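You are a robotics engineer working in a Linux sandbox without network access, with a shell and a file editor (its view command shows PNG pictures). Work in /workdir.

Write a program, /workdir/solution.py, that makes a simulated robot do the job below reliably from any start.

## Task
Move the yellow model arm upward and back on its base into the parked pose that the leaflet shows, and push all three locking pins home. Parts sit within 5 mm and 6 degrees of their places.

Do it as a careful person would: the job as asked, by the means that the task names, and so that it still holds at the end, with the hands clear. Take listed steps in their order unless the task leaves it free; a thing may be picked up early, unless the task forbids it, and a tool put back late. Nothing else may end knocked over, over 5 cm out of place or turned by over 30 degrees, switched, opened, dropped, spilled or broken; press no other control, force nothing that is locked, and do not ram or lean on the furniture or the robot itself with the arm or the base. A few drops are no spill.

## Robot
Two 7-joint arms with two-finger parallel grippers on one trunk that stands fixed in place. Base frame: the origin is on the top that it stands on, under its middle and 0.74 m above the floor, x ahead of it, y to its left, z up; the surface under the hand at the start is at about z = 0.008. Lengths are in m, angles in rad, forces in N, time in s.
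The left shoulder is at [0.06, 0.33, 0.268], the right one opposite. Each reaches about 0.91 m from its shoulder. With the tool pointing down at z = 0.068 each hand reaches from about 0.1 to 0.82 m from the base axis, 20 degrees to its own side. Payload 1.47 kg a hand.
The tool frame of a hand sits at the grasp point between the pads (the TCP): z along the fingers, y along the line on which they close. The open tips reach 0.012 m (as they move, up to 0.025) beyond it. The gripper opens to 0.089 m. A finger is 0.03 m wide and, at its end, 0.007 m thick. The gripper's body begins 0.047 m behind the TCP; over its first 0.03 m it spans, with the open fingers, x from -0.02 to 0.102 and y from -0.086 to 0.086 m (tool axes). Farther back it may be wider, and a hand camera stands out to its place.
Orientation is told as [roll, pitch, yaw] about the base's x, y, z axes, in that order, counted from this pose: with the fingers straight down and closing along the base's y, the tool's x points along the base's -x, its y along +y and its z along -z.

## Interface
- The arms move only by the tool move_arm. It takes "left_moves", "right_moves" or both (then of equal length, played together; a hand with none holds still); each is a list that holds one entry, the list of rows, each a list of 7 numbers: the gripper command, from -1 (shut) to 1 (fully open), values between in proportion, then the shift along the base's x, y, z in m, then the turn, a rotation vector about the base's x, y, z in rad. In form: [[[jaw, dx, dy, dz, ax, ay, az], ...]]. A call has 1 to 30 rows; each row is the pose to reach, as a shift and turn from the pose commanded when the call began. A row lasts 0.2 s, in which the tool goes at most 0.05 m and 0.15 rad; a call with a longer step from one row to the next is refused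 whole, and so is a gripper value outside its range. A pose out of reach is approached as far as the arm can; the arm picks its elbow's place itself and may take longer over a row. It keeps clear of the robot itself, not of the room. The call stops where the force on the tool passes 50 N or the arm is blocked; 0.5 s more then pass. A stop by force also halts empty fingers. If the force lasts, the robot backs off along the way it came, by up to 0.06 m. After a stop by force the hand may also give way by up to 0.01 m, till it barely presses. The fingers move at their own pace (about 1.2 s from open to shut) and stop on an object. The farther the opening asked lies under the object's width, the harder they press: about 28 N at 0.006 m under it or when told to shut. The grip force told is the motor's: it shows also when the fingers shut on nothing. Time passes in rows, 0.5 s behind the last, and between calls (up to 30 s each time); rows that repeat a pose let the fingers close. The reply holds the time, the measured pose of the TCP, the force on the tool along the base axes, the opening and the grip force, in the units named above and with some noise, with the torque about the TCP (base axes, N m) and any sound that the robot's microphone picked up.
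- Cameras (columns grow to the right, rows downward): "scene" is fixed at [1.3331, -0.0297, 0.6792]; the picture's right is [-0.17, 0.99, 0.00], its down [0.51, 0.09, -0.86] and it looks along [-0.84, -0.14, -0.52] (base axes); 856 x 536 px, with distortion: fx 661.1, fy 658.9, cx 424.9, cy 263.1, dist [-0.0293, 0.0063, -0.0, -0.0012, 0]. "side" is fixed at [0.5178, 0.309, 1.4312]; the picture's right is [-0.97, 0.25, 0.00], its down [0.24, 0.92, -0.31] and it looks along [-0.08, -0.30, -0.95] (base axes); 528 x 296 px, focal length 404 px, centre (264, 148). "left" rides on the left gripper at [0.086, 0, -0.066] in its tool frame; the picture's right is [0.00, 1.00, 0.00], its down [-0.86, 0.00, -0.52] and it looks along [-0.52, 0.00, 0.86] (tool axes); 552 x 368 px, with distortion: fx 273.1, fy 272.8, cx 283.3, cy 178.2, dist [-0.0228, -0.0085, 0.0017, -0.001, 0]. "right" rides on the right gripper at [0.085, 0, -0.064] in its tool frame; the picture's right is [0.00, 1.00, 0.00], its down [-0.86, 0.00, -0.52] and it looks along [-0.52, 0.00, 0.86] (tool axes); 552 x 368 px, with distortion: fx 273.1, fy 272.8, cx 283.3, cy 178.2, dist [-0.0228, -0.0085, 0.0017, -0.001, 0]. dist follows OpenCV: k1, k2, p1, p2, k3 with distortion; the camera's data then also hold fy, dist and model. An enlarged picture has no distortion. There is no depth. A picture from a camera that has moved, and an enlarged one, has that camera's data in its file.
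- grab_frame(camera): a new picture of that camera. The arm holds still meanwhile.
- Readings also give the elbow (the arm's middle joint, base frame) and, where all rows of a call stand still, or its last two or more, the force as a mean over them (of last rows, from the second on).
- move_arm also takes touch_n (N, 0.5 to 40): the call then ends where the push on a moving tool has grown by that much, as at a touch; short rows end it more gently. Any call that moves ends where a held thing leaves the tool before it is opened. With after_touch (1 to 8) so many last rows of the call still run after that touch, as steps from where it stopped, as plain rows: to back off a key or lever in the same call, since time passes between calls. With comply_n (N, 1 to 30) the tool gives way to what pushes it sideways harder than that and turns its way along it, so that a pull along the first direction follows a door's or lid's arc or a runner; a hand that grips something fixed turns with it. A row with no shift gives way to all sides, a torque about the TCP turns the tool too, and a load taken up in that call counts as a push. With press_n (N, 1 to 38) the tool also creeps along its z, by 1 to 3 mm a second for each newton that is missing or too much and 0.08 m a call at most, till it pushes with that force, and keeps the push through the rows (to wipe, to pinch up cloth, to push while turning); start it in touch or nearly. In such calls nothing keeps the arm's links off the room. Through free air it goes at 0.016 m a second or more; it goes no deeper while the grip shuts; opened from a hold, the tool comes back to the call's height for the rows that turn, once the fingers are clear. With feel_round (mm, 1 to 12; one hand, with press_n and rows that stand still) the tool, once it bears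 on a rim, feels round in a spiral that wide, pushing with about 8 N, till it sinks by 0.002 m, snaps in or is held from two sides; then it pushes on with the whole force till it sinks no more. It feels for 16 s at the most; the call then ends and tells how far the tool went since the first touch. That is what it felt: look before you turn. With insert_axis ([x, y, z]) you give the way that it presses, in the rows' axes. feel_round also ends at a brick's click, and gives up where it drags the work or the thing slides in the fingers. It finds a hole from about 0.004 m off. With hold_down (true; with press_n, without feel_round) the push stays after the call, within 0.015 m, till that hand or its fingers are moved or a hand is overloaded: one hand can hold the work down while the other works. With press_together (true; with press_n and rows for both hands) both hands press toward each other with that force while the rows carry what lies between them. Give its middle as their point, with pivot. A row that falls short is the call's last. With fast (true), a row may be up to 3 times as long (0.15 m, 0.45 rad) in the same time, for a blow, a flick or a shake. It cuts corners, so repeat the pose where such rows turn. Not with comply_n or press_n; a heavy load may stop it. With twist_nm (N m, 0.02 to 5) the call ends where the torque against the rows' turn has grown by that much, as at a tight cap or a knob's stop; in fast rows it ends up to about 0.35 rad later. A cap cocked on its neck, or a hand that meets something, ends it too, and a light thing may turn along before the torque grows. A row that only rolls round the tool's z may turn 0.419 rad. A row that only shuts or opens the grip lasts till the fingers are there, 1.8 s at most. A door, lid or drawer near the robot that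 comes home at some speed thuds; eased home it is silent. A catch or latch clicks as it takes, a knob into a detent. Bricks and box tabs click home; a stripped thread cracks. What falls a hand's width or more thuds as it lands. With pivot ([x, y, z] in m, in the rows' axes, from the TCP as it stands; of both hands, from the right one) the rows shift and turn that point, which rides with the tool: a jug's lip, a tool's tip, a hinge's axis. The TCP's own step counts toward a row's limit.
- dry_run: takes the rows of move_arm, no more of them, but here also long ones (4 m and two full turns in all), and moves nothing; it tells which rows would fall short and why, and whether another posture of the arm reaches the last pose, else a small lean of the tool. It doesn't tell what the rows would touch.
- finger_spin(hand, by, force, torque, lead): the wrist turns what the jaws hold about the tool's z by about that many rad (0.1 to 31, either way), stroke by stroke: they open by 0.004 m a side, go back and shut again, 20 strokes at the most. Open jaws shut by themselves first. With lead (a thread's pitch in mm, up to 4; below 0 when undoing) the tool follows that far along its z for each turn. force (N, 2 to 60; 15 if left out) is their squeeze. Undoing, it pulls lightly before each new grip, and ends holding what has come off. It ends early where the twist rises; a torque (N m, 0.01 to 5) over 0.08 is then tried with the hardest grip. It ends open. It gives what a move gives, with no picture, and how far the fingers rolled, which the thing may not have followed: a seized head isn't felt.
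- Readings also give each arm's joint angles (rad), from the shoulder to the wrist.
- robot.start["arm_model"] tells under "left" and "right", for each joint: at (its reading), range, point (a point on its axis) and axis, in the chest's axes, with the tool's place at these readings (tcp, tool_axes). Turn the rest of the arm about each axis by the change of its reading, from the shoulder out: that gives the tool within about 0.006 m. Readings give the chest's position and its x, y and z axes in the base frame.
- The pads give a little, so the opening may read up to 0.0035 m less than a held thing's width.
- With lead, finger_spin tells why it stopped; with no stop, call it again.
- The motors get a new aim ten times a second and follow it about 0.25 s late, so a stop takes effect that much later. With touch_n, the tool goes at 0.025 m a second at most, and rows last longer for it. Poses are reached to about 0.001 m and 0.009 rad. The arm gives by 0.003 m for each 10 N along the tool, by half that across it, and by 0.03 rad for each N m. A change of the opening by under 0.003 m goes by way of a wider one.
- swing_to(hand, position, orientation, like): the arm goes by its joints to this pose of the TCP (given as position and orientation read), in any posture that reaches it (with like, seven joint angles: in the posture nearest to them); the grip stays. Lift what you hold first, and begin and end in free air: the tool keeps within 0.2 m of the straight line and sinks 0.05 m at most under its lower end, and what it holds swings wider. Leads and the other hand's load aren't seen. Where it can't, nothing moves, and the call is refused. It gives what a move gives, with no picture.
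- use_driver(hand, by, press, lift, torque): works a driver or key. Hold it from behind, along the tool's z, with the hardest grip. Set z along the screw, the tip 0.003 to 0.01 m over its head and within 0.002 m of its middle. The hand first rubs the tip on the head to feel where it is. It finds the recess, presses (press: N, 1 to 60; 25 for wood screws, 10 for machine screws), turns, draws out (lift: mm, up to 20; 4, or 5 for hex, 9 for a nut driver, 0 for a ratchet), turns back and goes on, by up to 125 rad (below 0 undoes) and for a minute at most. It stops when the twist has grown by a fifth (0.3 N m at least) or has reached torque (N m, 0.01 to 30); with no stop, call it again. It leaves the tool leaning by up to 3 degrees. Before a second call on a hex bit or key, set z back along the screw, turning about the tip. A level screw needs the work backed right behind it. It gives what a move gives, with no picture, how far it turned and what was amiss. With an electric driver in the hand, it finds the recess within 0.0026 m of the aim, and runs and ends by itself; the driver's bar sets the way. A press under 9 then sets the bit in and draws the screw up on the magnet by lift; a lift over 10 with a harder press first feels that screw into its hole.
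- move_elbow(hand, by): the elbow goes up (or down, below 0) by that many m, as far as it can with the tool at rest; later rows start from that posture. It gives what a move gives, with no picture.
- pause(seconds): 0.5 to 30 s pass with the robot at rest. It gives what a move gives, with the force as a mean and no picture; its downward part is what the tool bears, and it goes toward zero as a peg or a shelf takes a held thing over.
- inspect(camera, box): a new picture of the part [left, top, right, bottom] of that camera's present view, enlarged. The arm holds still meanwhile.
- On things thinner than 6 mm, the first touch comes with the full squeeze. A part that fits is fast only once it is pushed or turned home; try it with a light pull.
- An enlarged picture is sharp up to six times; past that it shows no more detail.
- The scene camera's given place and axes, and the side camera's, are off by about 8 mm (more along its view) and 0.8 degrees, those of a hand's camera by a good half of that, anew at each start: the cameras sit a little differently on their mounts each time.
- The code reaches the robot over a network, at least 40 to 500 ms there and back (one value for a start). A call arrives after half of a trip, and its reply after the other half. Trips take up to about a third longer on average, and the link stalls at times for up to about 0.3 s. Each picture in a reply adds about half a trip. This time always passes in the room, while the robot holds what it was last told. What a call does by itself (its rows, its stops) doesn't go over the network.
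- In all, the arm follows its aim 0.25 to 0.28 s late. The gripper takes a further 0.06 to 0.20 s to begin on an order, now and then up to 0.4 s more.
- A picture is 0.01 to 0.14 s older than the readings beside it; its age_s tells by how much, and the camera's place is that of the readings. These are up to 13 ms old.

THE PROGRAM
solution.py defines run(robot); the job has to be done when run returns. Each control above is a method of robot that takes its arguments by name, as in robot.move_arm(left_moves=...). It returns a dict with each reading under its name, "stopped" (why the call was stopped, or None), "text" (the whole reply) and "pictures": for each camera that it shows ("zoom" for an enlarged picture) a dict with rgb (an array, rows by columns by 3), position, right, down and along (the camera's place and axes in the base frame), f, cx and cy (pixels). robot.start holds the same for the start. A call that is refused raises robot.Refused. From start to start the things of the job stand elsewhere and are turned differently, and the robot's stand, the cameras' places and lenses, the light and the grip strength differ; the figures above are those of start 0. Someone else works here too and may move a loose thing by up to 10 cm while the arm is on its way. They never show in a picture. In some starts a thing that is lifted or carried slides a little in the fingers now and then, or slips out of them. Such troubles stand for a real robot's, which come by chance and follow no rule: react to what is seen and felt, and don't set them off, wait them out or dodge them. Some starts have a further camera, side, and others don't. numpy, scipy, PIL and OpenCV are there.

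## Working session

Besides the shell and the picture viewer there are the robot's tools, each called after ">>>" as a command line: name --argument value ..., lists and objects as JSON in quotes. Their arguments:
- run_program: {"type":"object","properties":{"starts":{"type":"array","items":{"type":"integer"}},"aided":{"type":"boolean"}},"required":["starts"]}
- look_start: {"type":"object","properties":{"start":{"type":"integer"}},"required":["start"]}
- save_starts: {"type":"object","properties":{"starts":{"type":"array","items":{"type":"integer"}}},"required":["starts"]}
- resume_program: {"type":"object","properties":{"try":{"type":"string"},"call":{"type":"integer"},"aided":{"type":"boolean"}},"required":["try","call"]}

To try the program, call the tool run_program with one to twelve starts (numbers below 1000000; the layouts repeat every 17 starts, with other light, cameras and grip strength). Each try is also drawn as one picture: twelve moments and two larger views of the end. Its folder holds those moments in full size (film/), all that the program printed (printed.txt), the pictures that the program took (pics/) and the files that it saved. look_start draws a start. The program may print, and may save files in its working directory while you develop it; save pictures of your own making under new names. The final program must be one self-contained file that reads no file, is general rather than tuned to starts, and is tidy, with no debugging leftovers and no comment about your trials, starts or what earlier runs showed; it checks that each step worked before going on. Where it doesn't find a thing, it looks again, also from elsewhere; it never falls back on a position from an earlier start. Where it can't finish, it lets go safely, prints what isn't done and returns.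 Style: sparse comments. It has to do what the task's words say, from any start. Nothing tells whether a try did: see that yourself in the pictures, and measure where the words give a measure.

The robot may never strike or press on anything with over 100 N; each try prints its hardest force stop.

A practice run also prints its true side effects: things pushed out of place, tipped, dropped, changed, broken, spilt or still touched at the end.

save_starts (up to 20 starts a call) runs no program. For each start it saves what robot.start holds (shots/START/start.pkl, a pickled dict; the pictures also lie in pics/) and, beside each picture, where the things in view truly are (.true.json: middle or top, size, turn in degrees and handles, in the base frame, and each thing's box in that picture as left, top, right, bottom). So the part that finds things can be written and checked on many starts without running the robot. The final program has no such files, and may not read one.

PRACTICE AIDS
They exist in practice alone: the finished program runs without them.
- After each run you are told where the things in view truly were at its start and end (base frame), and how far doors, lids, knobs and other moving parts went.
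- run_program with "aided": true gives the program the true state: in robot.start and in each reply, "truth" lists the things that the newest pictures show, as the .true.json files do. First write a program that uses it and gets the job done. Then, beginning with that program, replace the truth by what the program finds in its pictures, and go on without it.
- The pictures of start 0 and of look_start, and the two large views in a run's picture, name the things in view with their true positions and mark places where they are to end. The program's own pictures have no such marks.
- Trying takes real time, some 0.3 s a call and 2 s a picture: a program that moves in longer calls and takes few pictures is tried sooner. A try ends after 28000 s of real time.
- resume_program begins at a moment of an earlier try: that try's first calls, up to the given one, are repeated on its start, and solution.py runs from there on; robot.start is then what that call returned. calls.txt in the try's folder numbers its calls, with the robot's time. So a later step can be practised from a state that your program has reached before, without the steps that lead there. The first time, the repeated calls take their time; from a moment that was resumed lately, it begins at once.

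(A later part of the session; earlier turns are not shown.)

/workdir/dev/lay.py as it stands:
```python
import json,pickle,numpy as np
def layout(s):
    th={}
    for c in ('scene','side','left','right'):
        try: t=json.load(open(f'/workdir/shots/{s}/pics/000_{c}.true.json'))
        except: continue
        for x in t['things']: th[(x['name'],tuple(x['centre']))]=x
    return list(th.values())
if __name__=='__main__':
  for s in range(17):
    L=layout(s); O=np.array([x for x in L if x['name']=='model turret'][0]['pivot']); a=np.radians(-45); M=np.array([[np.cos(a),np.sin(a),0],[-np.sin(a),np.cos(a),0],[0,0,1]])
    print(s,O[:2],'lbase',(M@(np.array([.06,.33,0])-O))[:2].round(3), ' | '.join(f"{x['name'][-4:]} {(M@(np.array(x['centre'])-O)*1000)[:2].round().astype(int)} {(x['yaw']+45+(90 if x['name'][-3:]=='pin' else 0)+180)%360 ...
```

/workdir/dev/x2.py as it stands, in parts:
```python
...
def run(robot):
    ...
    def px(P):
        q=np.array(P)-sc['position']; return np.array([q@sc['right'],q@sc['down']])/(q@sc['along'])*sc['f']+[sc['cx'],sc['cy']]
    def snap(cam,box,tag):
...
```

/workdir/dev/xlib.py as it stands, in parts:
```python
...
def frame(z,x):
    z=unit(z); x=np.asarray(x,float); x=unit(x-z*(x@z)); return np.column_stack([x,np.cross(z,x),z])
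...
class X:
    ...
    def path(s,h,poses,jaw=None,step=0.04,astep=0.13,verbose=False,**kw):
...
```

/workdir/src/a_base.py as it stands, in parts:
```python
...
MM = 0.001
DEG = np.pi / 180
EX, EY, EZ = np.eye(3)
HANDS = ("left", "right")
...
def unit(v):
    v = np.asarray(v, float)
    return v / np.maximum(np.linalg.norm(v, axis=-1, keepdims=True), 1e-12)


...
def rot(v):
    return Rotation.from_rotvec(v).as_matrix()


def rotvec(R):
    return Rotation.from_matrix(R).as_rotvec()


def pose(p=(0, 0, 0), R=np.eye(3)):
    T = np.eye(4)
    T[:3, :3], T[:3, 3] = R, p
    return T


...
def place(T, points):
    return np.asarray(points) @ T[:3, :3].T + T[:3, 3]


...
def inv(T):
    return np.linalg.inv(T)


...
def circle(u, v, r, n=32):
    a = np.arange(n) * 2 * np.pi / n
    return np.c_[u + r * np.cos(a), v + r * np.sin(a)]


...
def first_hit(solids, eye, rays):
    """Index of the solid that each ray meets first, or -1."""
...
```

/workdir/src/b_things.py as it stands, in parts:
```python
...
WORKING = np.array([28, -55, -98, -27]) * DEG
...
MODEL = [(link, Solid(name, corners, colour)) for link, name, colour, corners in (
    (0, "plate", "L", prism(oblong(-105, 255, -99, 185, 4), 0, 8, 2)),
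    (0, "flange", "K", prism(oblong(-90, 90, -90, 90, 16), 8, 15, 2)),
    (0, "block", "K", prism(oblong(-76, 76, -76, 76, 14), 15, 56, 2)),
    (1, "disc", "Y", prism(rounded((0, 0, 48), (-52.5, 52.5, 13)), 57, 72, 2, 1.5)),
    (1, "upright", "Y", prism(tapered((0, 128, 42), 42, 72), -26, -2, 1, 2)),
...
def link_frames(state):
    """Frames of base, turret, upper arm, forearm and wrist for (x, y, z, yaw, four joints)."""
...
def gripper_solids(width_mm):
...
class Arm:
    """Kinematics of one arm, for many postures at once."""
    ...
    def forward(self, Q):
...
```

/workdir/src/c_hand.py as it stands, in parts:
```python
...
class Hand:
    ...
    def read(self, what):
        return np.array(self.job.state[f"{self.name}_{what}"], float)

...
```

View /workdir/pics/s.png

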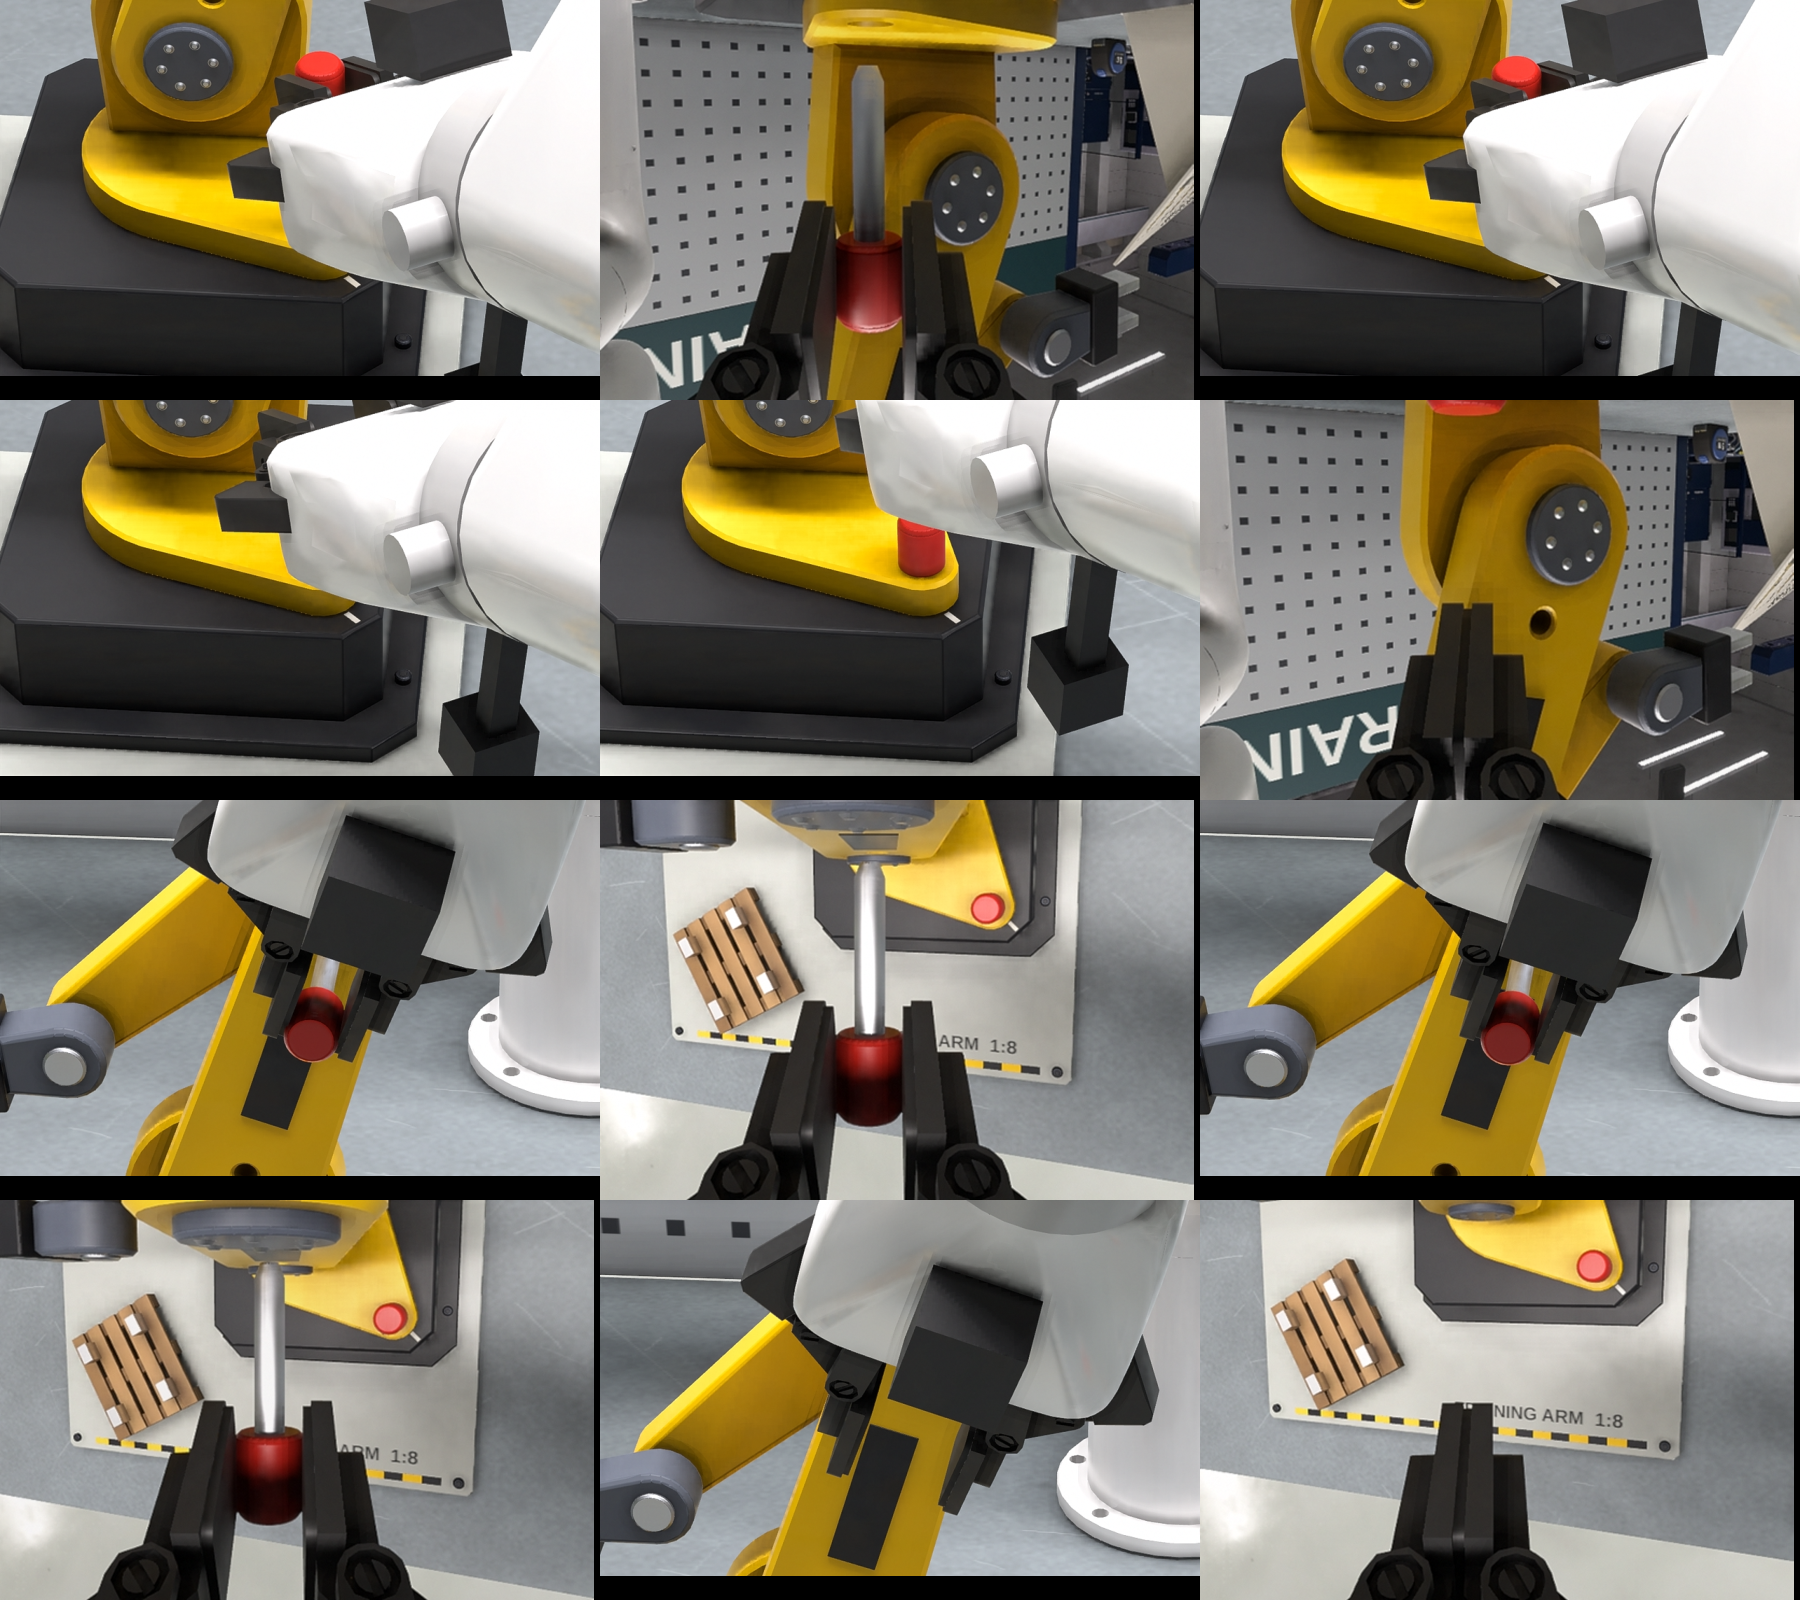

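```bash
cd /workdir/src
cat > d_vision.py <<'E'
# ---------------------------------------------------------------- seeing

CAMERAS = ("scene", "side", "left", "right")


def yellowness(rgb):
    r, g, b = np.moveaxis(rgb, -1, 0)
    return (np.minimum(r, 1.25 * g) - b - np.maximum(g - 1.05 * r, 0) * 2) / (np.maximum(r, g) + 10)


def redness(rgb):
    r, g, b = np.moveaxis(rgb, -1, 0)
    return (r - np.maximum(g, b) - np.maximum(g - b, 0)) / (r + 12)


def sample(image, uv):
    flat = uv.reshape(-1, uv.shape[-2], 2).astype(np.float32)
    values = cv2.remap(image, flat, None, cv2.INTER_LINEAR, borderMode=cv2.BORDER_REPLICATE)
    return values.reshape(uv.shape[:-1] + image.shape[2:])


class View:
    """A picture with its camera, and the parts of the robot that may hide things in it."""

    def __init__(self, picture, camera, screens=()):
        self.camera, self.screens = camera, list(screens)
        self.rgb = picture["rgb"].astype(np.float32)
        self.size = np.array(self.rgb.shape[1::-1])
        turn = np.column_stack([picture[k] for k in ("right", "down", "along")])
        self.frame = self.told = pose(picture["position"], rot(rotvec(turn)))
        self.focal = np.array([picture["f"], picture.get("fy", picture["f"])], float)
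        self.centre = np.array([picture["cx"], picture["cy"]], float)
        self.dist = np.array(picture.get("dist", np.zeros(5)), float)

    def correct(self, error):
        self.frame = self.told @ pose(error[:3], rot(error[3:]))
        return self

    @property
    def eye(self):
        return self.frame[:3, 3]

    def scale(self, point):
        """Pixels a metre at a point."""
        return self.focal[0] / max((point - self.eye) @ self.frame[:3, 2], 0.02)

    def project(self, points):
        q = (points - self.eye) @ self.frame[:3, :3]
        x, y = np.moveaxis(q[..., :2] / np.maximum(q[..., 2:], 1e-3), -1, 0)
        k1, k2, p1, p2 = self.dist[:4]
        r = np.minimum(x * x + y * y, 2.5)
        gain = 1 + k1 * r + k2 * r * r
        bent = np.stack([x * gain + 2 * p1 * x * y + p2 * (r + 2 * x * x),
                         y * gain + 2 * p2 * x * y + p1 * (r + 2 * y * y)], -1)
        return bent * self.focal + self.centre

    def rays(self, uv):
        flat = ((np.asarray(uv, float) - self.centre) / self.focal).reshape(-1, 1, 2)
        straight = cv2.undistortPoints(flat, np.eye(3), self.dist)[:, 0]
        return unit(np.c_[straight, np.ones(len(straight))] @ self.frame[:3, :3].T)

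    def inside(self, uv, border=0):
        return ((uv >= border) & (uv <= self.size - 1 - border)).all(-1)


def outline_marks(view, solids, spacing):
    """Points on the visible outlines: solid, place, pixel, outward normal, and the colours on both sides."""
    found = []
    for i, solid in enumerate(solids):
        q = (solid.corners - view.eye) @ view.frame[:3, :3]
        if q[:, 2].min() < 0.02:
            continue
        flat = q[:, :2] / q[:, 2:] * view.focal
        a = ConvexHull(flat).vertices
        b = np.roll(a, -1)
        run = np.r_[0, np.cumsum(np.linalg.norm(flat[b] - flat[a], axis=1))]
        at = np.arange(min(spacing, run[-1]) / 2, run[-1], spacing)
        j = np.searchsorted(run, at) - 1
        edge = solid.corners[b[j]] - solid.corners[a[j]]
        points = solid.corners[a[j]] + edge * ((at - run[j]) / np.diff(run)[j])[:, None]
        uv = view.project(points)
        along = unit(view.project(points + edge * 1e-3) - uv)
        found.append(np.c_[np.full(len(at), i), points, uv, along[:, 1], -along[:, 0]])
    marks = np.vstack(found + [np.zeros((0, 8))])
    marks = marks[view.inside(marks[:, 4:6], 4)]
    index, uv, normal = marks[:, 0].astype(int), marks[:, 4:6], marks[:, 6:8]
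    world = solids + view.screens
    colours = np.array([s.colour for s in world] + ["G"])
    steps = np.array([-0.06, -0.3, 0.3, 0.6])[:, None, None] * spacing
    hits = first_hit(world, view.eye, view.rays(uv + normal * steps)).reshape(4, -1) if len(uv) else np.zeros((4, 0), int)
    own, inner, outer, beyond = colours[hits]
    keep = (hits[0] == index) & (inner == own) & (outer != own) & (beyond == outer)
    return index[keep], marks[keep, 1:4], uv[keep], normal[keep], own[keep], outer[keep]


def edge_offsets(view, uv, normal, inner, outer, reach):
    """How far along each normal the picture shows the expected edge, and whether it shows one."""
    t = np.arange(-np.ceil(reach) - 2, np.ceil(reach) + 2.01, 0.5)
    profile = gaussian_filter1d(sample(view.rgb, uv[:, None] + t[:, None] * normal[:, None]), 1.4, axis=1)
    change = np.linalg.norm(np.gradient(profile, axis=1), axis=2)
    strength = change / (profile.mean(2) + 15) * 0.6
    for colour, feature in (("K", -np.log(profile.mean(2) + 15)),
                            ("Y", 2 * np.clip(yellowness(profile), 0.15, 0.8)),
                            ("R", 2 * np.clip(redness(profile), 0.1, 0.7))):
        sign = ((outer == colour) * 1.0 - (inner == colour))[:, None]
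        strength = np.where(sign != 0, sign * np.gradient(feature, axis=1), strength)
    strength[:, np.abs(t) > reach] = 0
    rows = np.arange(len(uv))
    j = (strength * np.exp(-0.5 * (t / reach) ** 2)).argmax(1)
    seen = strength[rows, j] > 0.03
    j = np.where(np.abs(np.arange(len(t)) - j[:, None]) <= 2, change, 0).argmax(1).clip(1, len(t) - 2)
    a, b, c = change[rows, j - 1], change[rows, j], change[rows, j + 1]
    return t[j] + 0.5 * np.clip(0.5 * (a - c) / np.minimum(a - 2 * b + c, -1e-6), -1, 1), seen


class Fit:
    """Parameters of jointed parts, fitted so that their outlines lie on the edges in some views."""

    def __init__(self, parts, arrange, mean, cov, views, reaches, grain, start=None):
        root = np.linalg.cholesky(cov)
        links = np.array([link for link, _ in parts])
        self.x = np.array(mean if start is None else start, float)
        self.cov, self.names, self.good = cov, np.array([]), np.array([], bool)
        for reach in reaches:
            frames = np.array(arrange(self.x))
            solids = [solid.at(frames[link]) for link, solid in parts]
            data, names, shown = [], [], []
            for view in views:
                pixel = max(1.0, grain * view.scale(frames[0][:3, 3]))
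                index, points, uv, normal, inner, outer = outline_marks(view, solids, 5 * pixel)
                if len(index):
                    offset, seen = edge_offsets(view, uv, normal, inner, outer, reach * pixel)
                    local = inv(frames)[links[index]] @ np.c_[points, np.ones(len(index))][..., None]
                    data.append((view, links[index], local, uv + offset[:, None] * normal, normal / pixel))
                    names += [solids[i].name for i in index]
                    shown += list(seen)
            if not data:
                return

            def misses(x):
                at = np.array(arrange(x))
                return np.concatenate([((v.project((at[k] @ p)[:, :3, 0]) - edge) * n).sum(1) for v, k, p, edge, n in data])

            miss = misses(self.x)
            J = np.column_stack([(misses(self.x + column * 1e-3) - miss) * 1e3 for column in root.T])
            drift, step = np.linalg.solve(root, self.x - mean), np.zeros(len(mean))
            for _ in range(8):
                weight = np.array(shown) / (1 + ((miss + J @ step) / (0.2 * reach)) ** 2) / 4
                information = J.T @ (J * weight[:, None]) + np.eye(len(mean))
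                step = np.linalg.solve(information, -J.T @ (weight * miss) - drift)
            self.x = self.x + root @ step
            self.cov = root @ inv(information) @ root.T
            self.names, self.good = np.array(names), np.array(shown) & (np.abs(miss + J @ step) < 1)
        arrange(self.x)

    def support(self, *names):
        """The share of these parts' outline that the pictures bear out."""
        chosen = np.isin(self.names, names)
        return self.good[chosen].sum() / (chosen.sum() + 4)


def search_model(views):
    """Rough places (x, y, z, yaw) at which the model's colours agree with the pictures, best first."""
    frames = link_frames(np.r_[0, 0, 0, 0, WORKING])
    yellow = np.vstack([place(frames[1], np.c_[circle(0, 0, 0.036, 6), np.full(6, 0.066)]),
                        place(frames[1], np.insert(circle(0, 0.128, 0.034, 5), 1, -0.014, axis=1)),
                        place(frames[2], np.outer([0.04, 0.07, 0.1, 0.13], EZ) + [0.017, 0.012, 0]),
                        place(frames[2], np.outer([0.04, 0.07, 0.1, 0.13], EZ) + [-0.017, 0.012, 0]),
                        place(frames[3], np.insert(circle(0, 0, 0.034, 6), 1, -0.014, axis=1)),
                        place(frames[3], np.outer(np.linspace(0.05, 0.12, 6), EZ) - 0.014 * EY)])
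    dark = np.vstack([np.c_[circle(0, 0, 0.075, 10), np.full(10, 0.025)], place(frames[4], [[0, 0.012, 0.03]] * 2)])
    points = np.vstack([yellow, dark])
    maps = []
    for view in views:
        blur = 0.005 * view.focal[0] / np.linalg.norm(view.eye - [0.4, 0, 0.1])
        is_yellow = (yellowness(view.rgb) > 0.45) * 1.0
        is_dark = np.maximum(view.rgb.max(2) < 0.5 * np.median(view.rgb), 0.6 * is_yellow)
        maps.append([cv2.GaussianBlur(np.float32(m), (0, 0), blur) for m in (is_yellow, is_dark)])

    def score(places):
        world = points @ rot(np.outer(places[:, 2], EZ)).transpose(0, 2, 1) + np.c_[places[:, :2], 0 * places[:, 0]][:, None]
        total = 0
        for view, (is_yellow, is_dark) in zip(views, maps):
            uv = view.project(world)
            shown = np.hstack([sample(is_yellow, uv[:, :len(yellow)]), sample(is_dark, uv[:, len(yellow):])])
            total = total + (shown * view.inside(uv)).mean(1) * (1 if view.camera == "scene" else 0.4)
        return total

    grid = np.mgrid[0.1:0.8:0.02, -0.55:0.5:0.02, 0:2 * np.pi:15 * DEG].reshape(3, -1).T
    scores = np.concatenate([score(part) for part in np.array_split(grid, 20)])
    rng, found = np.random.default_rng(0), []
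    for _ in range(4):
        best = grid[scores.argmax()]
        scores[(np.abs(grid[:, :2] - best[:2]).max(1) < 0.07) & (np.cos(grid[:, 2] - best[2]) > 0.85)] = 0
        for spread in (1, 0.6, 0.3, 0.15):
            trials = best + rng.normal(size=(400, 3)) * [0.02, 0.02, 0.2] * spread
            best = trials[np.argsort(-score(trials))[:10]].mean(0)
        found.append((score(best[None])[0], np.r_[best[:2], 0, best[2]]))
    return [where for _, where in sorted(found, key=lambda f: -f[0])]


class Scene:
    """What is known of the model (place and joints) and of the errors of the cameras' mounts."""

    def __init__(self, where):
        self.x = np.r_[where, WORKING, np.zeros(24)]
        fixed, riding = [0.008, 0.008, 0.012] + [0.012] * 3, [0.005, 0.005, 0.007] + [0.007] * 3
        self.cov = np.diag(np.r_[0.03, 0.03, 0.002, 0.2, [2 * DEG] * 4, fixed, fixed, riding, riding] ** 2)

    @property
    def joints(self):
        return self.x[4:8]

    @property
    def frames(self):
        return link_frames(self.x)

    def correct(self, view, x=None):
        first = 8 + 6 * CAMERAS.index(view.camera)
        return view.correct((self.x if x is None else x)[first:first + 6])

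    def expect(self, joint, angle):
        """A joint was moved, which may have shifted the others a little."""
        self.x[4 + joint] = angle
        self.cov[4:8, 4:8] += np.diag((np.array([3, 1.5, 1.5, 2]) * DEG) ** 2)
        self.cov[4 + joint, 4 + joint] += (5 * DEG) ** 2

    def fit(self, views, reaches, start=None):
        def arrange(x):
            for view in views:
                self.correct(view, x)
            return link_frames(x)

        return Fit(MODEL, arrange, self.x, self.cov, views, reaches, 0.5 * MM, start)

    def accept(self, fit):
        self.x, self.cov = fit.x, fit.cov + np.diag(np.r_[[1e-4] * 4, [1e-3] * 4, [1e-4] * 24] ** 2)


E
cat > ../dev/t_coarse.py <<'E'
import sys,pickle,time,json,glob,os
sys.path.insert(0,'/workdir/dev')
for f in ('a_base','b_things','c_hand','d_vision'): exec(open(f'/workdir/src/{f}.py').read())
from lay import layout
np.set_printoptions(precision=1,suppress=True,linewidth=170)
for s in (map(int,sys.argv[1:]) if len(sys.argv)>1 else sorted(map(int,os.listdir('/workdir/shots')))):
    st=pickle.load(open(f'/workdir/shots/{s}/start.pkl','rb')); t=time.time()
    L=layout(s); O=np.array([x for x in L if x['name']=='model turret'][0]['pivot']); tr=np.r_[O,-45*DEG,WORKING]
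    scr=[g.at(Arm(st,h).forward(np.array([st[h+'_joint angles']]))[0][0]) for h in HANDS for g in gripper_solids(89)]
    views=[View(p,c,scr) for c,p in st['pictures'].items() if c!='side' or s%2]
    W=search_model(views); t1=time.time()-t
    err=lambda x:np.r_[(x[:3]-O)*1000,(((x[3:8]-tr[3:len(x[:8])])/DEG+180)%360-180)]
    f=Scene(W[0]).fit(views,[10,8,6,4,3,2])
    print(s,err(W[0]),err(f.x),[round(f.support(*n),2) for n in(('upper',),('fore','elbow'),('block','flange'),('plate',),('wrist','palm'))],round(t1,1),round(time.time()-t,1),'|',err(W[1]),round(Scene(W[1]).fit(views,[10,8,6,4,3,2]).good.mean(),2),round(f.good.mean(),2))
E
cd ../dev; python3 t_coarse.py
```

```text
0 [ 1.4  9.8  0.  -1.1] [ 2.4 -1.  -1.2 -0.4 -0.1  0.1  0.   0.5] [np.float64(0.91), np.float64(0.94), np.float64(0.92), np.float64(0.67), np.float64(0.83)] 0.6 0.8 | [ 3.3 13.9  0.  -3.1] 0.83 0.83
1 [-6.8  8.8  0.  -2.7] [-1.1 -0.6 -0.2 -0.4 -0.  -0.1  0.4  0.3] [np.float64(0.92), np.float64(0.91), np.float64(0.97), np.float64(0.91), np.float64(0.81)] 0.6 0.9 | [-2.7 14.7  0.  -4.7] 0.91 0.91
2 [-4.3 -4.9  0.   2.2] [-3.4  1.  -0.4 -0.5 -0.1 -0.4  0.8 -0.2] [np.float64(0.84), np.float64(0.71), np.float64(0.96), np.float64(0.8), np.float64(0.72)] 0.5 0.7 | [  6.7  11.7   0.  -15. ] 0.79 0.82
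3 [-10.8   3.2   0.   -0.5] [-1.4  0.1 -0.2 -0.1 -0.  -0.1  0.2 -0.4] [np.float64(0.86), np.float64(0.86), np.float64(0.95), np.float64(0.83), np.float64(0.81)] 0.7 1.0 | [-11.2   7.8   0.   -2. ] 0.89 0.89
4 [ 8.6 -2.9  0.  -6.9] [-1.1  0.4  0.4 -0.6  0.1  0.   0.3  0.1] [np.float64(0.88), np.float64(0.92), np.float64(0.85), np.float64(0.92), np.float64(0.77)] 0.5 0.8 | [ 8.4 -5.9  0.  -6. ] 0.91 0.91
5 [-8.9  7.6  0.   0.6] [-0.3 -3.  -0.4 -0.   0.   0.1  0.1  0.5] [np.float64(0.91), np.float64(0.92), np.float64(0.98), np.float64(0.77), np.float64(0.87)] 0.7 1.0 | [-3.5 15.2  0.  -2.8] 0.87 0.87
6 [0.  5.9 0.  1.6] [-3.   2.8 -0.1  0.3 -0.4 -0.   0.2  0.2] [np.float64(0.92), np.float64(0.91), np.float64(0.95), np.float64(0.8), np.float64(0.8)] 0.5 0.8 | [-1.9  7.3  0.   1.2] 0.88 0.88
7 [-6.9  2.1  0.   0.1] [-1.4 -0.1 -0.4 -0.1 -0.   0.1 -0.   0.3] [np.float64(0.92), np.float64(0.91), np.float64(0.97), np.float64(0.8), np.float64(0.77)] 0.7 1.0 | [-6.4 13.9  0.  -3.6] 0.87 0.88
8 [-11.9   5.1   0.   -2.3] [-2.1 -2.7 -0.9 -0.3  0.  -0.2  0.5  0.1] [np.float64(0.94), np.float64(0.93), np.float64(0.91), np.float64(0.93), np.float64(0.7)] 0.5 0.8 | [-11.7   5.3   0.   -2.4] 0.92 0.92
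9 [ 3.5 13.8  0.  -2.5] [ 1.6  0.4 -0.7 -0.3  0.   0.   0.2  0.3] [np.float64(0.89), np.float64(0.89), np.float64(0.84), np.float64(0.92), np.float64(0.76)] 0.7 1.0 | [1.3 8.2 0.  0. ] 0.9 0.91
10 [ 33.5 -21.4   0.    4. ] [ 4.  -5.8 -1.2 -0.2 -0.   0.   0.8  0.3] [np.float64(0.84), np.float64(0.79), np.float64(0.77), np.float64(0.59), np.float64(0.53)] 0.5 0.7 | [ 30.3 -20.    0.    3.8] 0.76 0.74
11 [ 5.1  7.   0.  -2.4] [-0.5 -2.8 -0.4 -0.1  0.1 -0.2  0.4  0.2] [np.float64(0.91), np.float64(0.89), np.float64(0.83), np.float64(0.91), np.float64(0.72)] 0.7 0.9 | [ 4.4  7.5  0.  -2.6] 0.9 0.9
12 [-2.7 17.4  0.  -3.5] [ 2.3  2.  -1.  -0.2  0.1  0.2 -0.2 -0.1] [np.float64(0.96), np.float64(0.88), np.float64(0.94), np.float64(0.79), np.float64(0.74)] 0.5 0.7 | [-0.2 19.3  0.  -5.5] 0.85 0.85
13 [-0.6  0.9  0.  -3.4] [ 2.6 -1.9 -0.3  0.   0.  -0.   0.2  0.4] [np.float64(0.94), np.float64(0.91), np.float64(0.9), np.float64(0.85), np.float64(0.77)] 0.6 1.0 | [-2.2 -1.6  0.  -2.7] 0.88 0.88
14 [34.9  8.1  0.  -1.5] [22.6  9.5 -0.4  3.  -1.6 -0.  -0.4 -0. ] [np.float64(0.09), np.float64(0.34), np.float64(0.29), np.float64(0.14), np.float64(0.25)] 0.5 0.7 | [ 29.2 -44.1   0.   16.3] 0.17 0.23
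15 [-5.2 -9.3  0.   2.4] [ 2.6 -5.4 -0.9 -0.   0.1 -0.1  0.5  0.1] [np.float64(0.81), np.float64(0.83), np.float64(0.88), np.float64(0.92), np.float64(0.69)] 0.6 0.9 | [ -4.7 -10.    0.    2.6] 0.91 0.91
16 [-4.1  6.5  0.   4.8] [-2.6  4.8 -0.2 -0.6  0.2 -0.3  0.7  0.4] [np.float64(0.94), np.float64(0.91), np.float64(0.97), np.float64(0.83), np.float64(0.66)] 0.5 0.8 | [-9.1  5.3  0.   5.5] 0.86 0.87
```

>>> save_starts --starts '[17,18,19,20,21,22,23,24,25,26,27,28,29,30,31,32,33]'

```text
shots/17: start.pkl, pics/000_scene.true.json, pics/000_right.true.json, pics/000_left.true.json, pics/000_side.true.json
shots/18: start.pkl, pics/000_scene.true.json, pics/000_right.true.json, pics/000_left.true.json, pics/000_side.true.json
shots/19: start.pkl, pics/000_scene.true.json, pics/000_right.true.json, pics/000_left.true.json, pics/000_side.true.json
shots/20: start.pkl, pics/000_scene.true.json, pics/000_right.true.json, pics/000_left.true.json, pics/000_side.true.json
shots/21: start.pkl, pics/000_scene.true.json, pics/000_right.true.json, pics/000_left.true.json, pics/000_side.true.json
shots/22: start.pkl, pics/000_scene.true.json, pics/000_right.true.json, pics/000_left.true.json, pics/000_side.true.json
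shots/23: start.pkl, pics/000_scene.true.json, pics/000_right.true.json, pics/000_left.true.json, pics/000_side.true.json
shots/24: start.pkl, pics/000_scene.true.json, pics/000_right.true.json, pics/000_left.true.json, pics/000_side.true.json
shots/25: start.pkl, pics/000_scene.true.json, pics/000_right.true.json, pics/000_left.true.json, pics/000_side.true.json
shots/26: start.pkl, pics/000_scene.true.json, pics/000_right.true.json, pics/000_left.true.json, pics/000_side.true.json
shots/27: start.pkl, pics/000_scene.true.json, pics/000_right.true.json, pics/000_left.true.json, pics/000_side.true.json
shots/28: start.pkl, pics/000_scene.true.json, pics/000_right.true.json, pics/000_left.true.json, pics/000_side.true.json
shots/29: start.pkl, pics/000_scene.true.json, pics/000_right.true.json, pics/000_left.true.json, pics/000_side.true.json
shots/30: start.pkl, pics/000_scene.true.json, pics/000_right.true.json, pics/000_left.true.json, pics/000_side.true.json
shots/31: start.pkl, pics/000_scene.true.json, pics/000_right.true.json, pics/000_left.true.json, pics/000_side.true.json
shots/32: start.pkl, pics/000_scene.true.json, pics/000_right.true.json, pics/000_left.true.json, pics/000_side.true.json
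shots/33: start.pkl, pics/000_scene.true.json, pics/000_right.true.json, pics/000_left.true.json, pics/000_side.true.json
```

```bash
cd /workdir/dev; cat > t_coarse.py <<'E'
import sys,pickle,time,json,glob,os
sys.path.insert(0,'/workdir/dev')
for f in ('a_base','b_things','c_hand','d_vision'): exec(open(f'/workdir/src/{f}.py').read())
from lay import layout
np.set_printoptions(precision=1,suppress=True,linewidth=170)
for s in (map(int,sys.argv[1:]) if len(sys.argv)>1 else sorted(map(int,os.listdir('/workdir/shots')))):
  for use in (('scene','left','right'),('scene',)):
    st=pickle.load(open(f'/workdir/shots/{s}/start.pkl','rb')); t=time.time()
    L=layout(s); O=np.array([x for x in L if x['name']=='model turret'][0]['pivot']); tr=np.r_[O,-45*DEG,WORKING]
    scr=[g.at(Arm(st,h).forward(np.array([st[h+'_joint angles']]))[0][0]) for h in HANDS for g in gripper_solids(89)]
    views=[View(p,c,scr) for c,p in st['pictures'].items() if c in use]
    W=search_model(views); t1=time.time()-t
    err=lambda x:np.r_[(x[:3]-O)*1000,(((x[3:8]-tr[3:len(x[:8])])/DEG+180)%360-180)]
    F=[Scene(w).fit(views,[16,12,10,8,6,4,3,2]) for w in W]; f=max(F,key=lambda f:f.good.mean())
    print(s,len(use),err(W[0])[[0,1,3]],err(f.x)[:4],[float(round(f.good.mean(),2)) for f in F],end='   ')
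  print()
E
python3 t_coarse.py; python3 - <<'E'
from lay import *
for s in (17,22,30,32,33):
    print(s,[(x['centre'],x['yaw'],x['tilt']) for x in layout(s) if 'pin' in x['name']]); print(s-17,[(x['centre'],x['yaw'],x['tilt']) for x in layout(s-17) if 'pin' in x['name']])
print([list(pickle.load(open(f'../shots/{s}/start.pkl','rb'))['pictures']) for s in range(17,34)].count(['scene','right','left','side']))
E
```

```text
0 3 [ 1.4  9.8 -1.1] [ 2.5 -0.9 -1.2 -0.4] [0.83, 0.83, 0.83, 0.83]   0 1 [ 6.9 14.1 -1.3] [-23.    4.8  -0.2  -0.9] [0.87, 0.87, 0.86, 0.19]   
1 3 [-3.6 12.7 -1. ] [ 0.  -0.8 -0.2 -0.4] [0.92, 0.92, 0.92, 0.92]   1 1 [-1.5 14.9 -1.7] [-9.4  9.4  0.1 -1.2] [0.94, 0.94, 0.16, 0.12]   
2 3 [-4.3 -4.9  2.2] [-4.1 -0.3 -1.1 -0.8] [0.8, 0.79, 0.11, 0.1]   2 1 [ -8.4 -13.9   5. ] [-5.7 -6.3 -0.1 -0.7] [0.92, 0.94, 0.13, 0.11]   
3 3 [-5.8 -3.5  0. ] [-2.6 -0.8 -0.1 -0.1] [0.89, 0.89, 0.89, 0.16]   3 1 [-6.9 -5.5 -0.7] [-17.9  -1.3   0.3   0.8] [0.92, 0.92, 0.9, 0.89]   
4 3 [ 8.6 -2.9 -6.9] [-1.1  0.4  0.4 -0.6] [0.91, 0.91, 0.9, 0.91]   4 1 [  8.7 -10.5  -3.9] [-11.3 -35.9  -0.1   0.6] [0.92, 0.93, 0.92, 0.94]   
5 3 [-10.    6.8   0.8] [-0.6 -3.  -0.4 -0. ] [0.89, 0.89, 0.89, 0.12]   5 1 [-11.4   3.1  -0.2] [-20.4 -16.5   0.1  -0.2] [0.8, 0.8, 0.14, 0.14]   
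6 3 [0.  5.9 1.6] [-3.1  2.8 -0.1  0.3] [0.88, 0.88, 0.08, 0.1]   6 1 [-3.5 12.6  1. ] [-13.7  18.2   0.1  -0.4] [0.91, 0.91, 0.92, 0.92]   
7 3 [-7.   6.7 -0.8] [-1.3  0.7 -0.4 -0. ] [0.87, 0.87, 0.08, 0.1]   7 1 [-11.8   4.1   0.6] [-12.6   1.1   0.3   0. ] [0.92, 0.94, 0.32, 0.11]   
8 3 [-11.9   5.1  -2.3] [-2.1 -2.7 -0.9 -0.3] [0.92, 0.92, 0.92, 0.22]   8 1 [-20.6   5.8  -3.7] [-19.6 -15.3   0.1   0.5] [0.91, 0.92, 0.91, 0.18]   
9 3 [ 6.2 11.8 -1.6] [ 1.7  0.1 -0.7 -0.2] [0.91, 0.91, 0.9, 0.9]   9 1 [ 7.7 22.1 -2.3] [-6.2 -2.  -0.  -0.4] [0.93, 0.95, 0.95, 0.13]   
10 3 [ 33.5 -21.4   4. ] [-1.6 -1.3 -1.4 -0.1] [0.93, 0.93, 0.76, 0.2]   10 1 [ 38.  -25.2   4.5] [-9.7 -4.3 -0.4 -0.3] [0.95, 0.95, 0.95, 0.94]   
11 3 [ 4.7  7.  -2.6] [-0.5 -3.6 -0.4 -0.1] [0.89, 0.89, 0.89, 0.89]   11 1 [ 7.5  8.  -2.9] [-17.8 -14.3  -0.2   0.1] [0.91, 0.92, 0.93, 0.93]   
12 3 [-2.7 17.4 -3.5] [ 2.4  2.  -1.  -0.3] [0.85, 0.85, 0.85, 0.14]   12 1 [-2.5 26.1 -3.5] [-8.5  7.6 -0.1 -1.8] [0.83, 0.25, 0.12, 0.18]   
13 3 [-1.3  0.  -3.6] [ 2.7 -1.9 -0.3  0. ] [0.88, 0.88, 0.88, 0.07]   13 1 [ -9.2 -45.6   8.7] [ -5.8 -13.7   0.2   0.3] [0.94, 0.94, 0.95, 0.95]   
14 3 [34.9  8.1 -1.5] [-3.2 -4.3 -0.8 -0.3] [0.24, 0.88, 0.46, 0.34]   14 1 [42.5 10.9 -1.3] [-20.1 -21.1  -0.5   1. ] [0.77, 0.76, 0.89, 0.91]   
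15 3 [ -2.2 -11.1   2.5] [ 3.4 -5.7 -1.  -0. ] [0.91, 0.9, 0.91, 0.17]   15 1 [-12.6 -15.8   3.2] [-10.  -10.2   0.1   1.4] [0.89, 0.89, 0.89, 0.9]   
16 3 [-4.1  6.5  4.8] [-2.3  4.7 -0.2 -0.6] [0.86, 0.86, 0.86, 0.1]   16 1 [-2.1  7.2  5.2] [-19.1  22.6  -0.2  -0.9] [0.89, 0.88, 0.88, 0.09]   
17 3 [-10.4  17.6  -3.2] [-4.3  1.9 -0.3 -0.1] [0.85, 0.85, 0.85, 0.85]   17 1 [-10.6  13.8  -1.5] [-22.3   9.2  -0.   -1. ] [0.93, 0.19, 0.19, 0.18]   
18 3 [-7.1  0.9 -2.8] [ 0.1 -1.9  0.6 -0.2] [0.86, 0.15, 0.11, 0.18]   18 1 [-43.9 -13.   -2.3] [-46.4 -37.3  -0.   -0.1] [0.9, 0.9, 0.18, 0.9]   
19 3 [ 17.6 -19.2   3. ] [-0.8 -1.  -1.   0.3] [0.8, 0.46, 0.32, 0.12]   19 1 [ 42.2 -30.    1.9] [-3.  -1.5 -0.   0.4] [0.86, 0.86, 0.85, 0.09]   
20 3 [17.1 13.  -2.1] [ 0.5  0.6 -0.7 -0.2] [0.84, 0.84, 0.84, 0.12]   20 1 [20.8 19.5 -2.1] [15.8 -8.2 -0.2 -0.6] [0.8, 0.8, 0.11, 0.2]   
21 3 [3.8 5.8 1. ] [-1.2 -0.7 -0.1 -0.3] [0.92, 0.91, 0.91, 0.29]   21 1 [14.2  5.8  1.3] [-1.3  9.9 -0.  -0.4] [0.92, 0.92, 0.92, 0.92]   
22 3 [-8.5  2.6  0.8] [ 4.   0.2  0.1 -0.1] [0.86, 0.86, 0.1, 0.2]   22 1 [-16.6 -18.6   0.4] [-7.3 -5.8  0.1  0.5] [0.86, 0.85, 0.16, 0.1]   
23 3 [ -2.9 -12.2  -0.1] [-5.6  0.  -0.4 -0.2] [0.86, 0.86, 0.86, 0.08]   23 1 [  5.8 -22.    1.5] [ -7.1 -10.6  -0.2   0.6] [0.94, 0.93, 0.94, 0.94]   
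24 3 [-3.1 17.5 -3.3] [ 1.8  0.2 -0.5 -0.4] [0.82, 0.82, 0.24, 0.24]   24 1 [-5.5 16.9 -1.5] [-8.1  5.3 -0.2 -1.2] [0.82, 0.83, 0.13, 0.17]   
25 3 [ -7.5 -11.6   0.9] [-5.5 -3.8  0.8 -0.3] [0.89, 0.88, 0.88, 0.12]   25 1 [ -6.3 -30.5   6.7] [-14.3 -13.1  -0.1   0.5] [0.93, 0.93, 0.93, 0.94]   
26 3 [-9.7 -7.3  3. ] [ 1.7 -5.7 -0.4 -0.1] [0.88, 0.88, 0.88, 0.88]   26 1 [ -6.6 -12.1   3.6] [-4.8 -1.6  0.1  0.3] [0.89, 0.9, 0.89, 0.89]   
27 3 [-12.9   0.2   1.8] [ 0.7 -3.6  0.6  0.1] [0.93, 0.92, 0.93, 0.36]   27 1 [-23.    2.7   1.3] [-16.    5.9   0.1  -0. ] [0.89, 0.9, 0.9, 0.9]   
28 3 [45.2  8.2 -2.2] [ 3.2 -3.3 -0.5  0. ] [0.39, 0.44, 0.5, 0.88]   28 1 [45.1  4.6 -1.7] [-4.1 -4.  -0.3 -0.8] [0.9, 0.85, 0.19, 0.12]   
29 3 [12.3 -9.8  1.2] [-0.6  2.7 -0.6  0.2] [0.91, 0.91, 0.9, 0.18]   29 1 [19.6 -5.5  0.2] [-6.9  5.3 -0.2 -0.2] [0.94, 0.94, 0.94, 0.94]   
30 3 [  0.2 -28.7   2. ] [-2.6 -0.8 -0.1  0.1] [0.91, 0.91, 0.9, 0.31]   30 1 [ -0.9 -38.6   5.1] [-26.8 -22.   -0.2   1. ] [0.93, 0.93, 0.93, 0.92]   
31 3 [  8.3 -12.1   1.9] [-1.4 -5.3  0.4 -0.2] [0.84, 0.84, 0.75, 0.13]   31 1 [-25.   -6.    2.4] [-14.4   3.8   0.    0.1] [0.83, 0.83, 0.83, 0.14]   
32 3 [ 7.2 -8.9 -2.3] [-0.1 -1.8 -1.5 -0. ] [0.94, 0.95, 0.94, 0.94]   32 1 [ 11.4 -23.4   2. ] [-18.3  -6.7  -0.2   0.1] [0.91, 0.91, 0.91, 0.91]   
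33 3 [  6.6 -12.9   1.9] [ 0.7 -5.2  0.1  0. ] [0.81, 0.82, 0.82, 0.11]   33 1 [  5.5 -25.3   5.8] [-31.   -7.9  -0.1   0.2] [0.92, 0.93, 0.92, 0.13]   
17 [([0.124, 0.075, 0.009], 90.0, 90), ([0.189, -0.079, 0.009], 14.0, 90), ([0.374, 0.063, 0.009], -119.0, 90), ([0.262, 0.021, 0.017], 135.0, 0)]
0 [([0.124, 0.075, 0.009], 90.0, 90), ([0.189, -0.079, 0.009], 14.0, 90), ([0.374, 0.063, 0.009], -119.0, 90), ([0.262, 0.021, 0.017], 135.0, 0)]
22 [([0.193, -0.123, 0.009], -65.0, 90), ([0.277, 0.203, 0.009], -3.0, 90), ([0.37, 0.019, 0.009], -58.0, 90), ([0.177, -0.047, 0.017], 116.0, 0)]
5 [([0.193, -0.123, 0.009], -65.0, 90), ([0.277, 0.203, 0.009], -3.0, 90), ([0.37, 0.019, 0.009], -58.0, 90), ([0.177, -0.047, 0.017], 116.0, 0)]
30 [([0.221, -0.104, 0.009], 111.0, 90), ([0.131, -0.016, 0.009], 58.0, 90), ([0.248, -0.05, 0.009], 80.0, 90), ([0.262, 0.021, 0.017], 135.0, 0)]
13 [([0.221, -0.104, 0.009], 111.0, 90), ([0.131, -0.016, 0.009], 58.0, 90), ([0.248, -0.05, 0.009], 80.0, 90), ([0.262, 0.021, 0.017], 135.0, 0)]
32 [([0.232, -0.021, 0.009], -72.0, 90), ([0.298, 0.269, 0.004], 112.0, 68), ([0.089, 0.165, 0.009], 93.0, 90), ([0.191, 0.092, 0.017], 135.0, 0)]
15 [([0.232, -0.021, 0.009], -72.0, 90), ([0.298, 0.269, 0.004], 112.0, 68), ([0.089, 0.165, 0.009], 93.0, 90), ([0.191, 0.092, 0.017], 135.0, 0)]
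33 [([0.233, -0.081, 0.009], -101.0, 90), ([0.372, 0.022, 0.009], -133.0, 90), ([0.311, 0.146, 0.009], -48.0, 90), ([0.262, 0.021, 0.017], 135.0, 0)]
16 [([0.233, -0.081, 0.009], -101.0, 90), ([0.372, 0.022, 0.009], -133.0, 90), ([0.311, 0.146, 0.009], -48.0, 90), ([0.262, 0.021, 0.017], 135.0, 0)]
17
```

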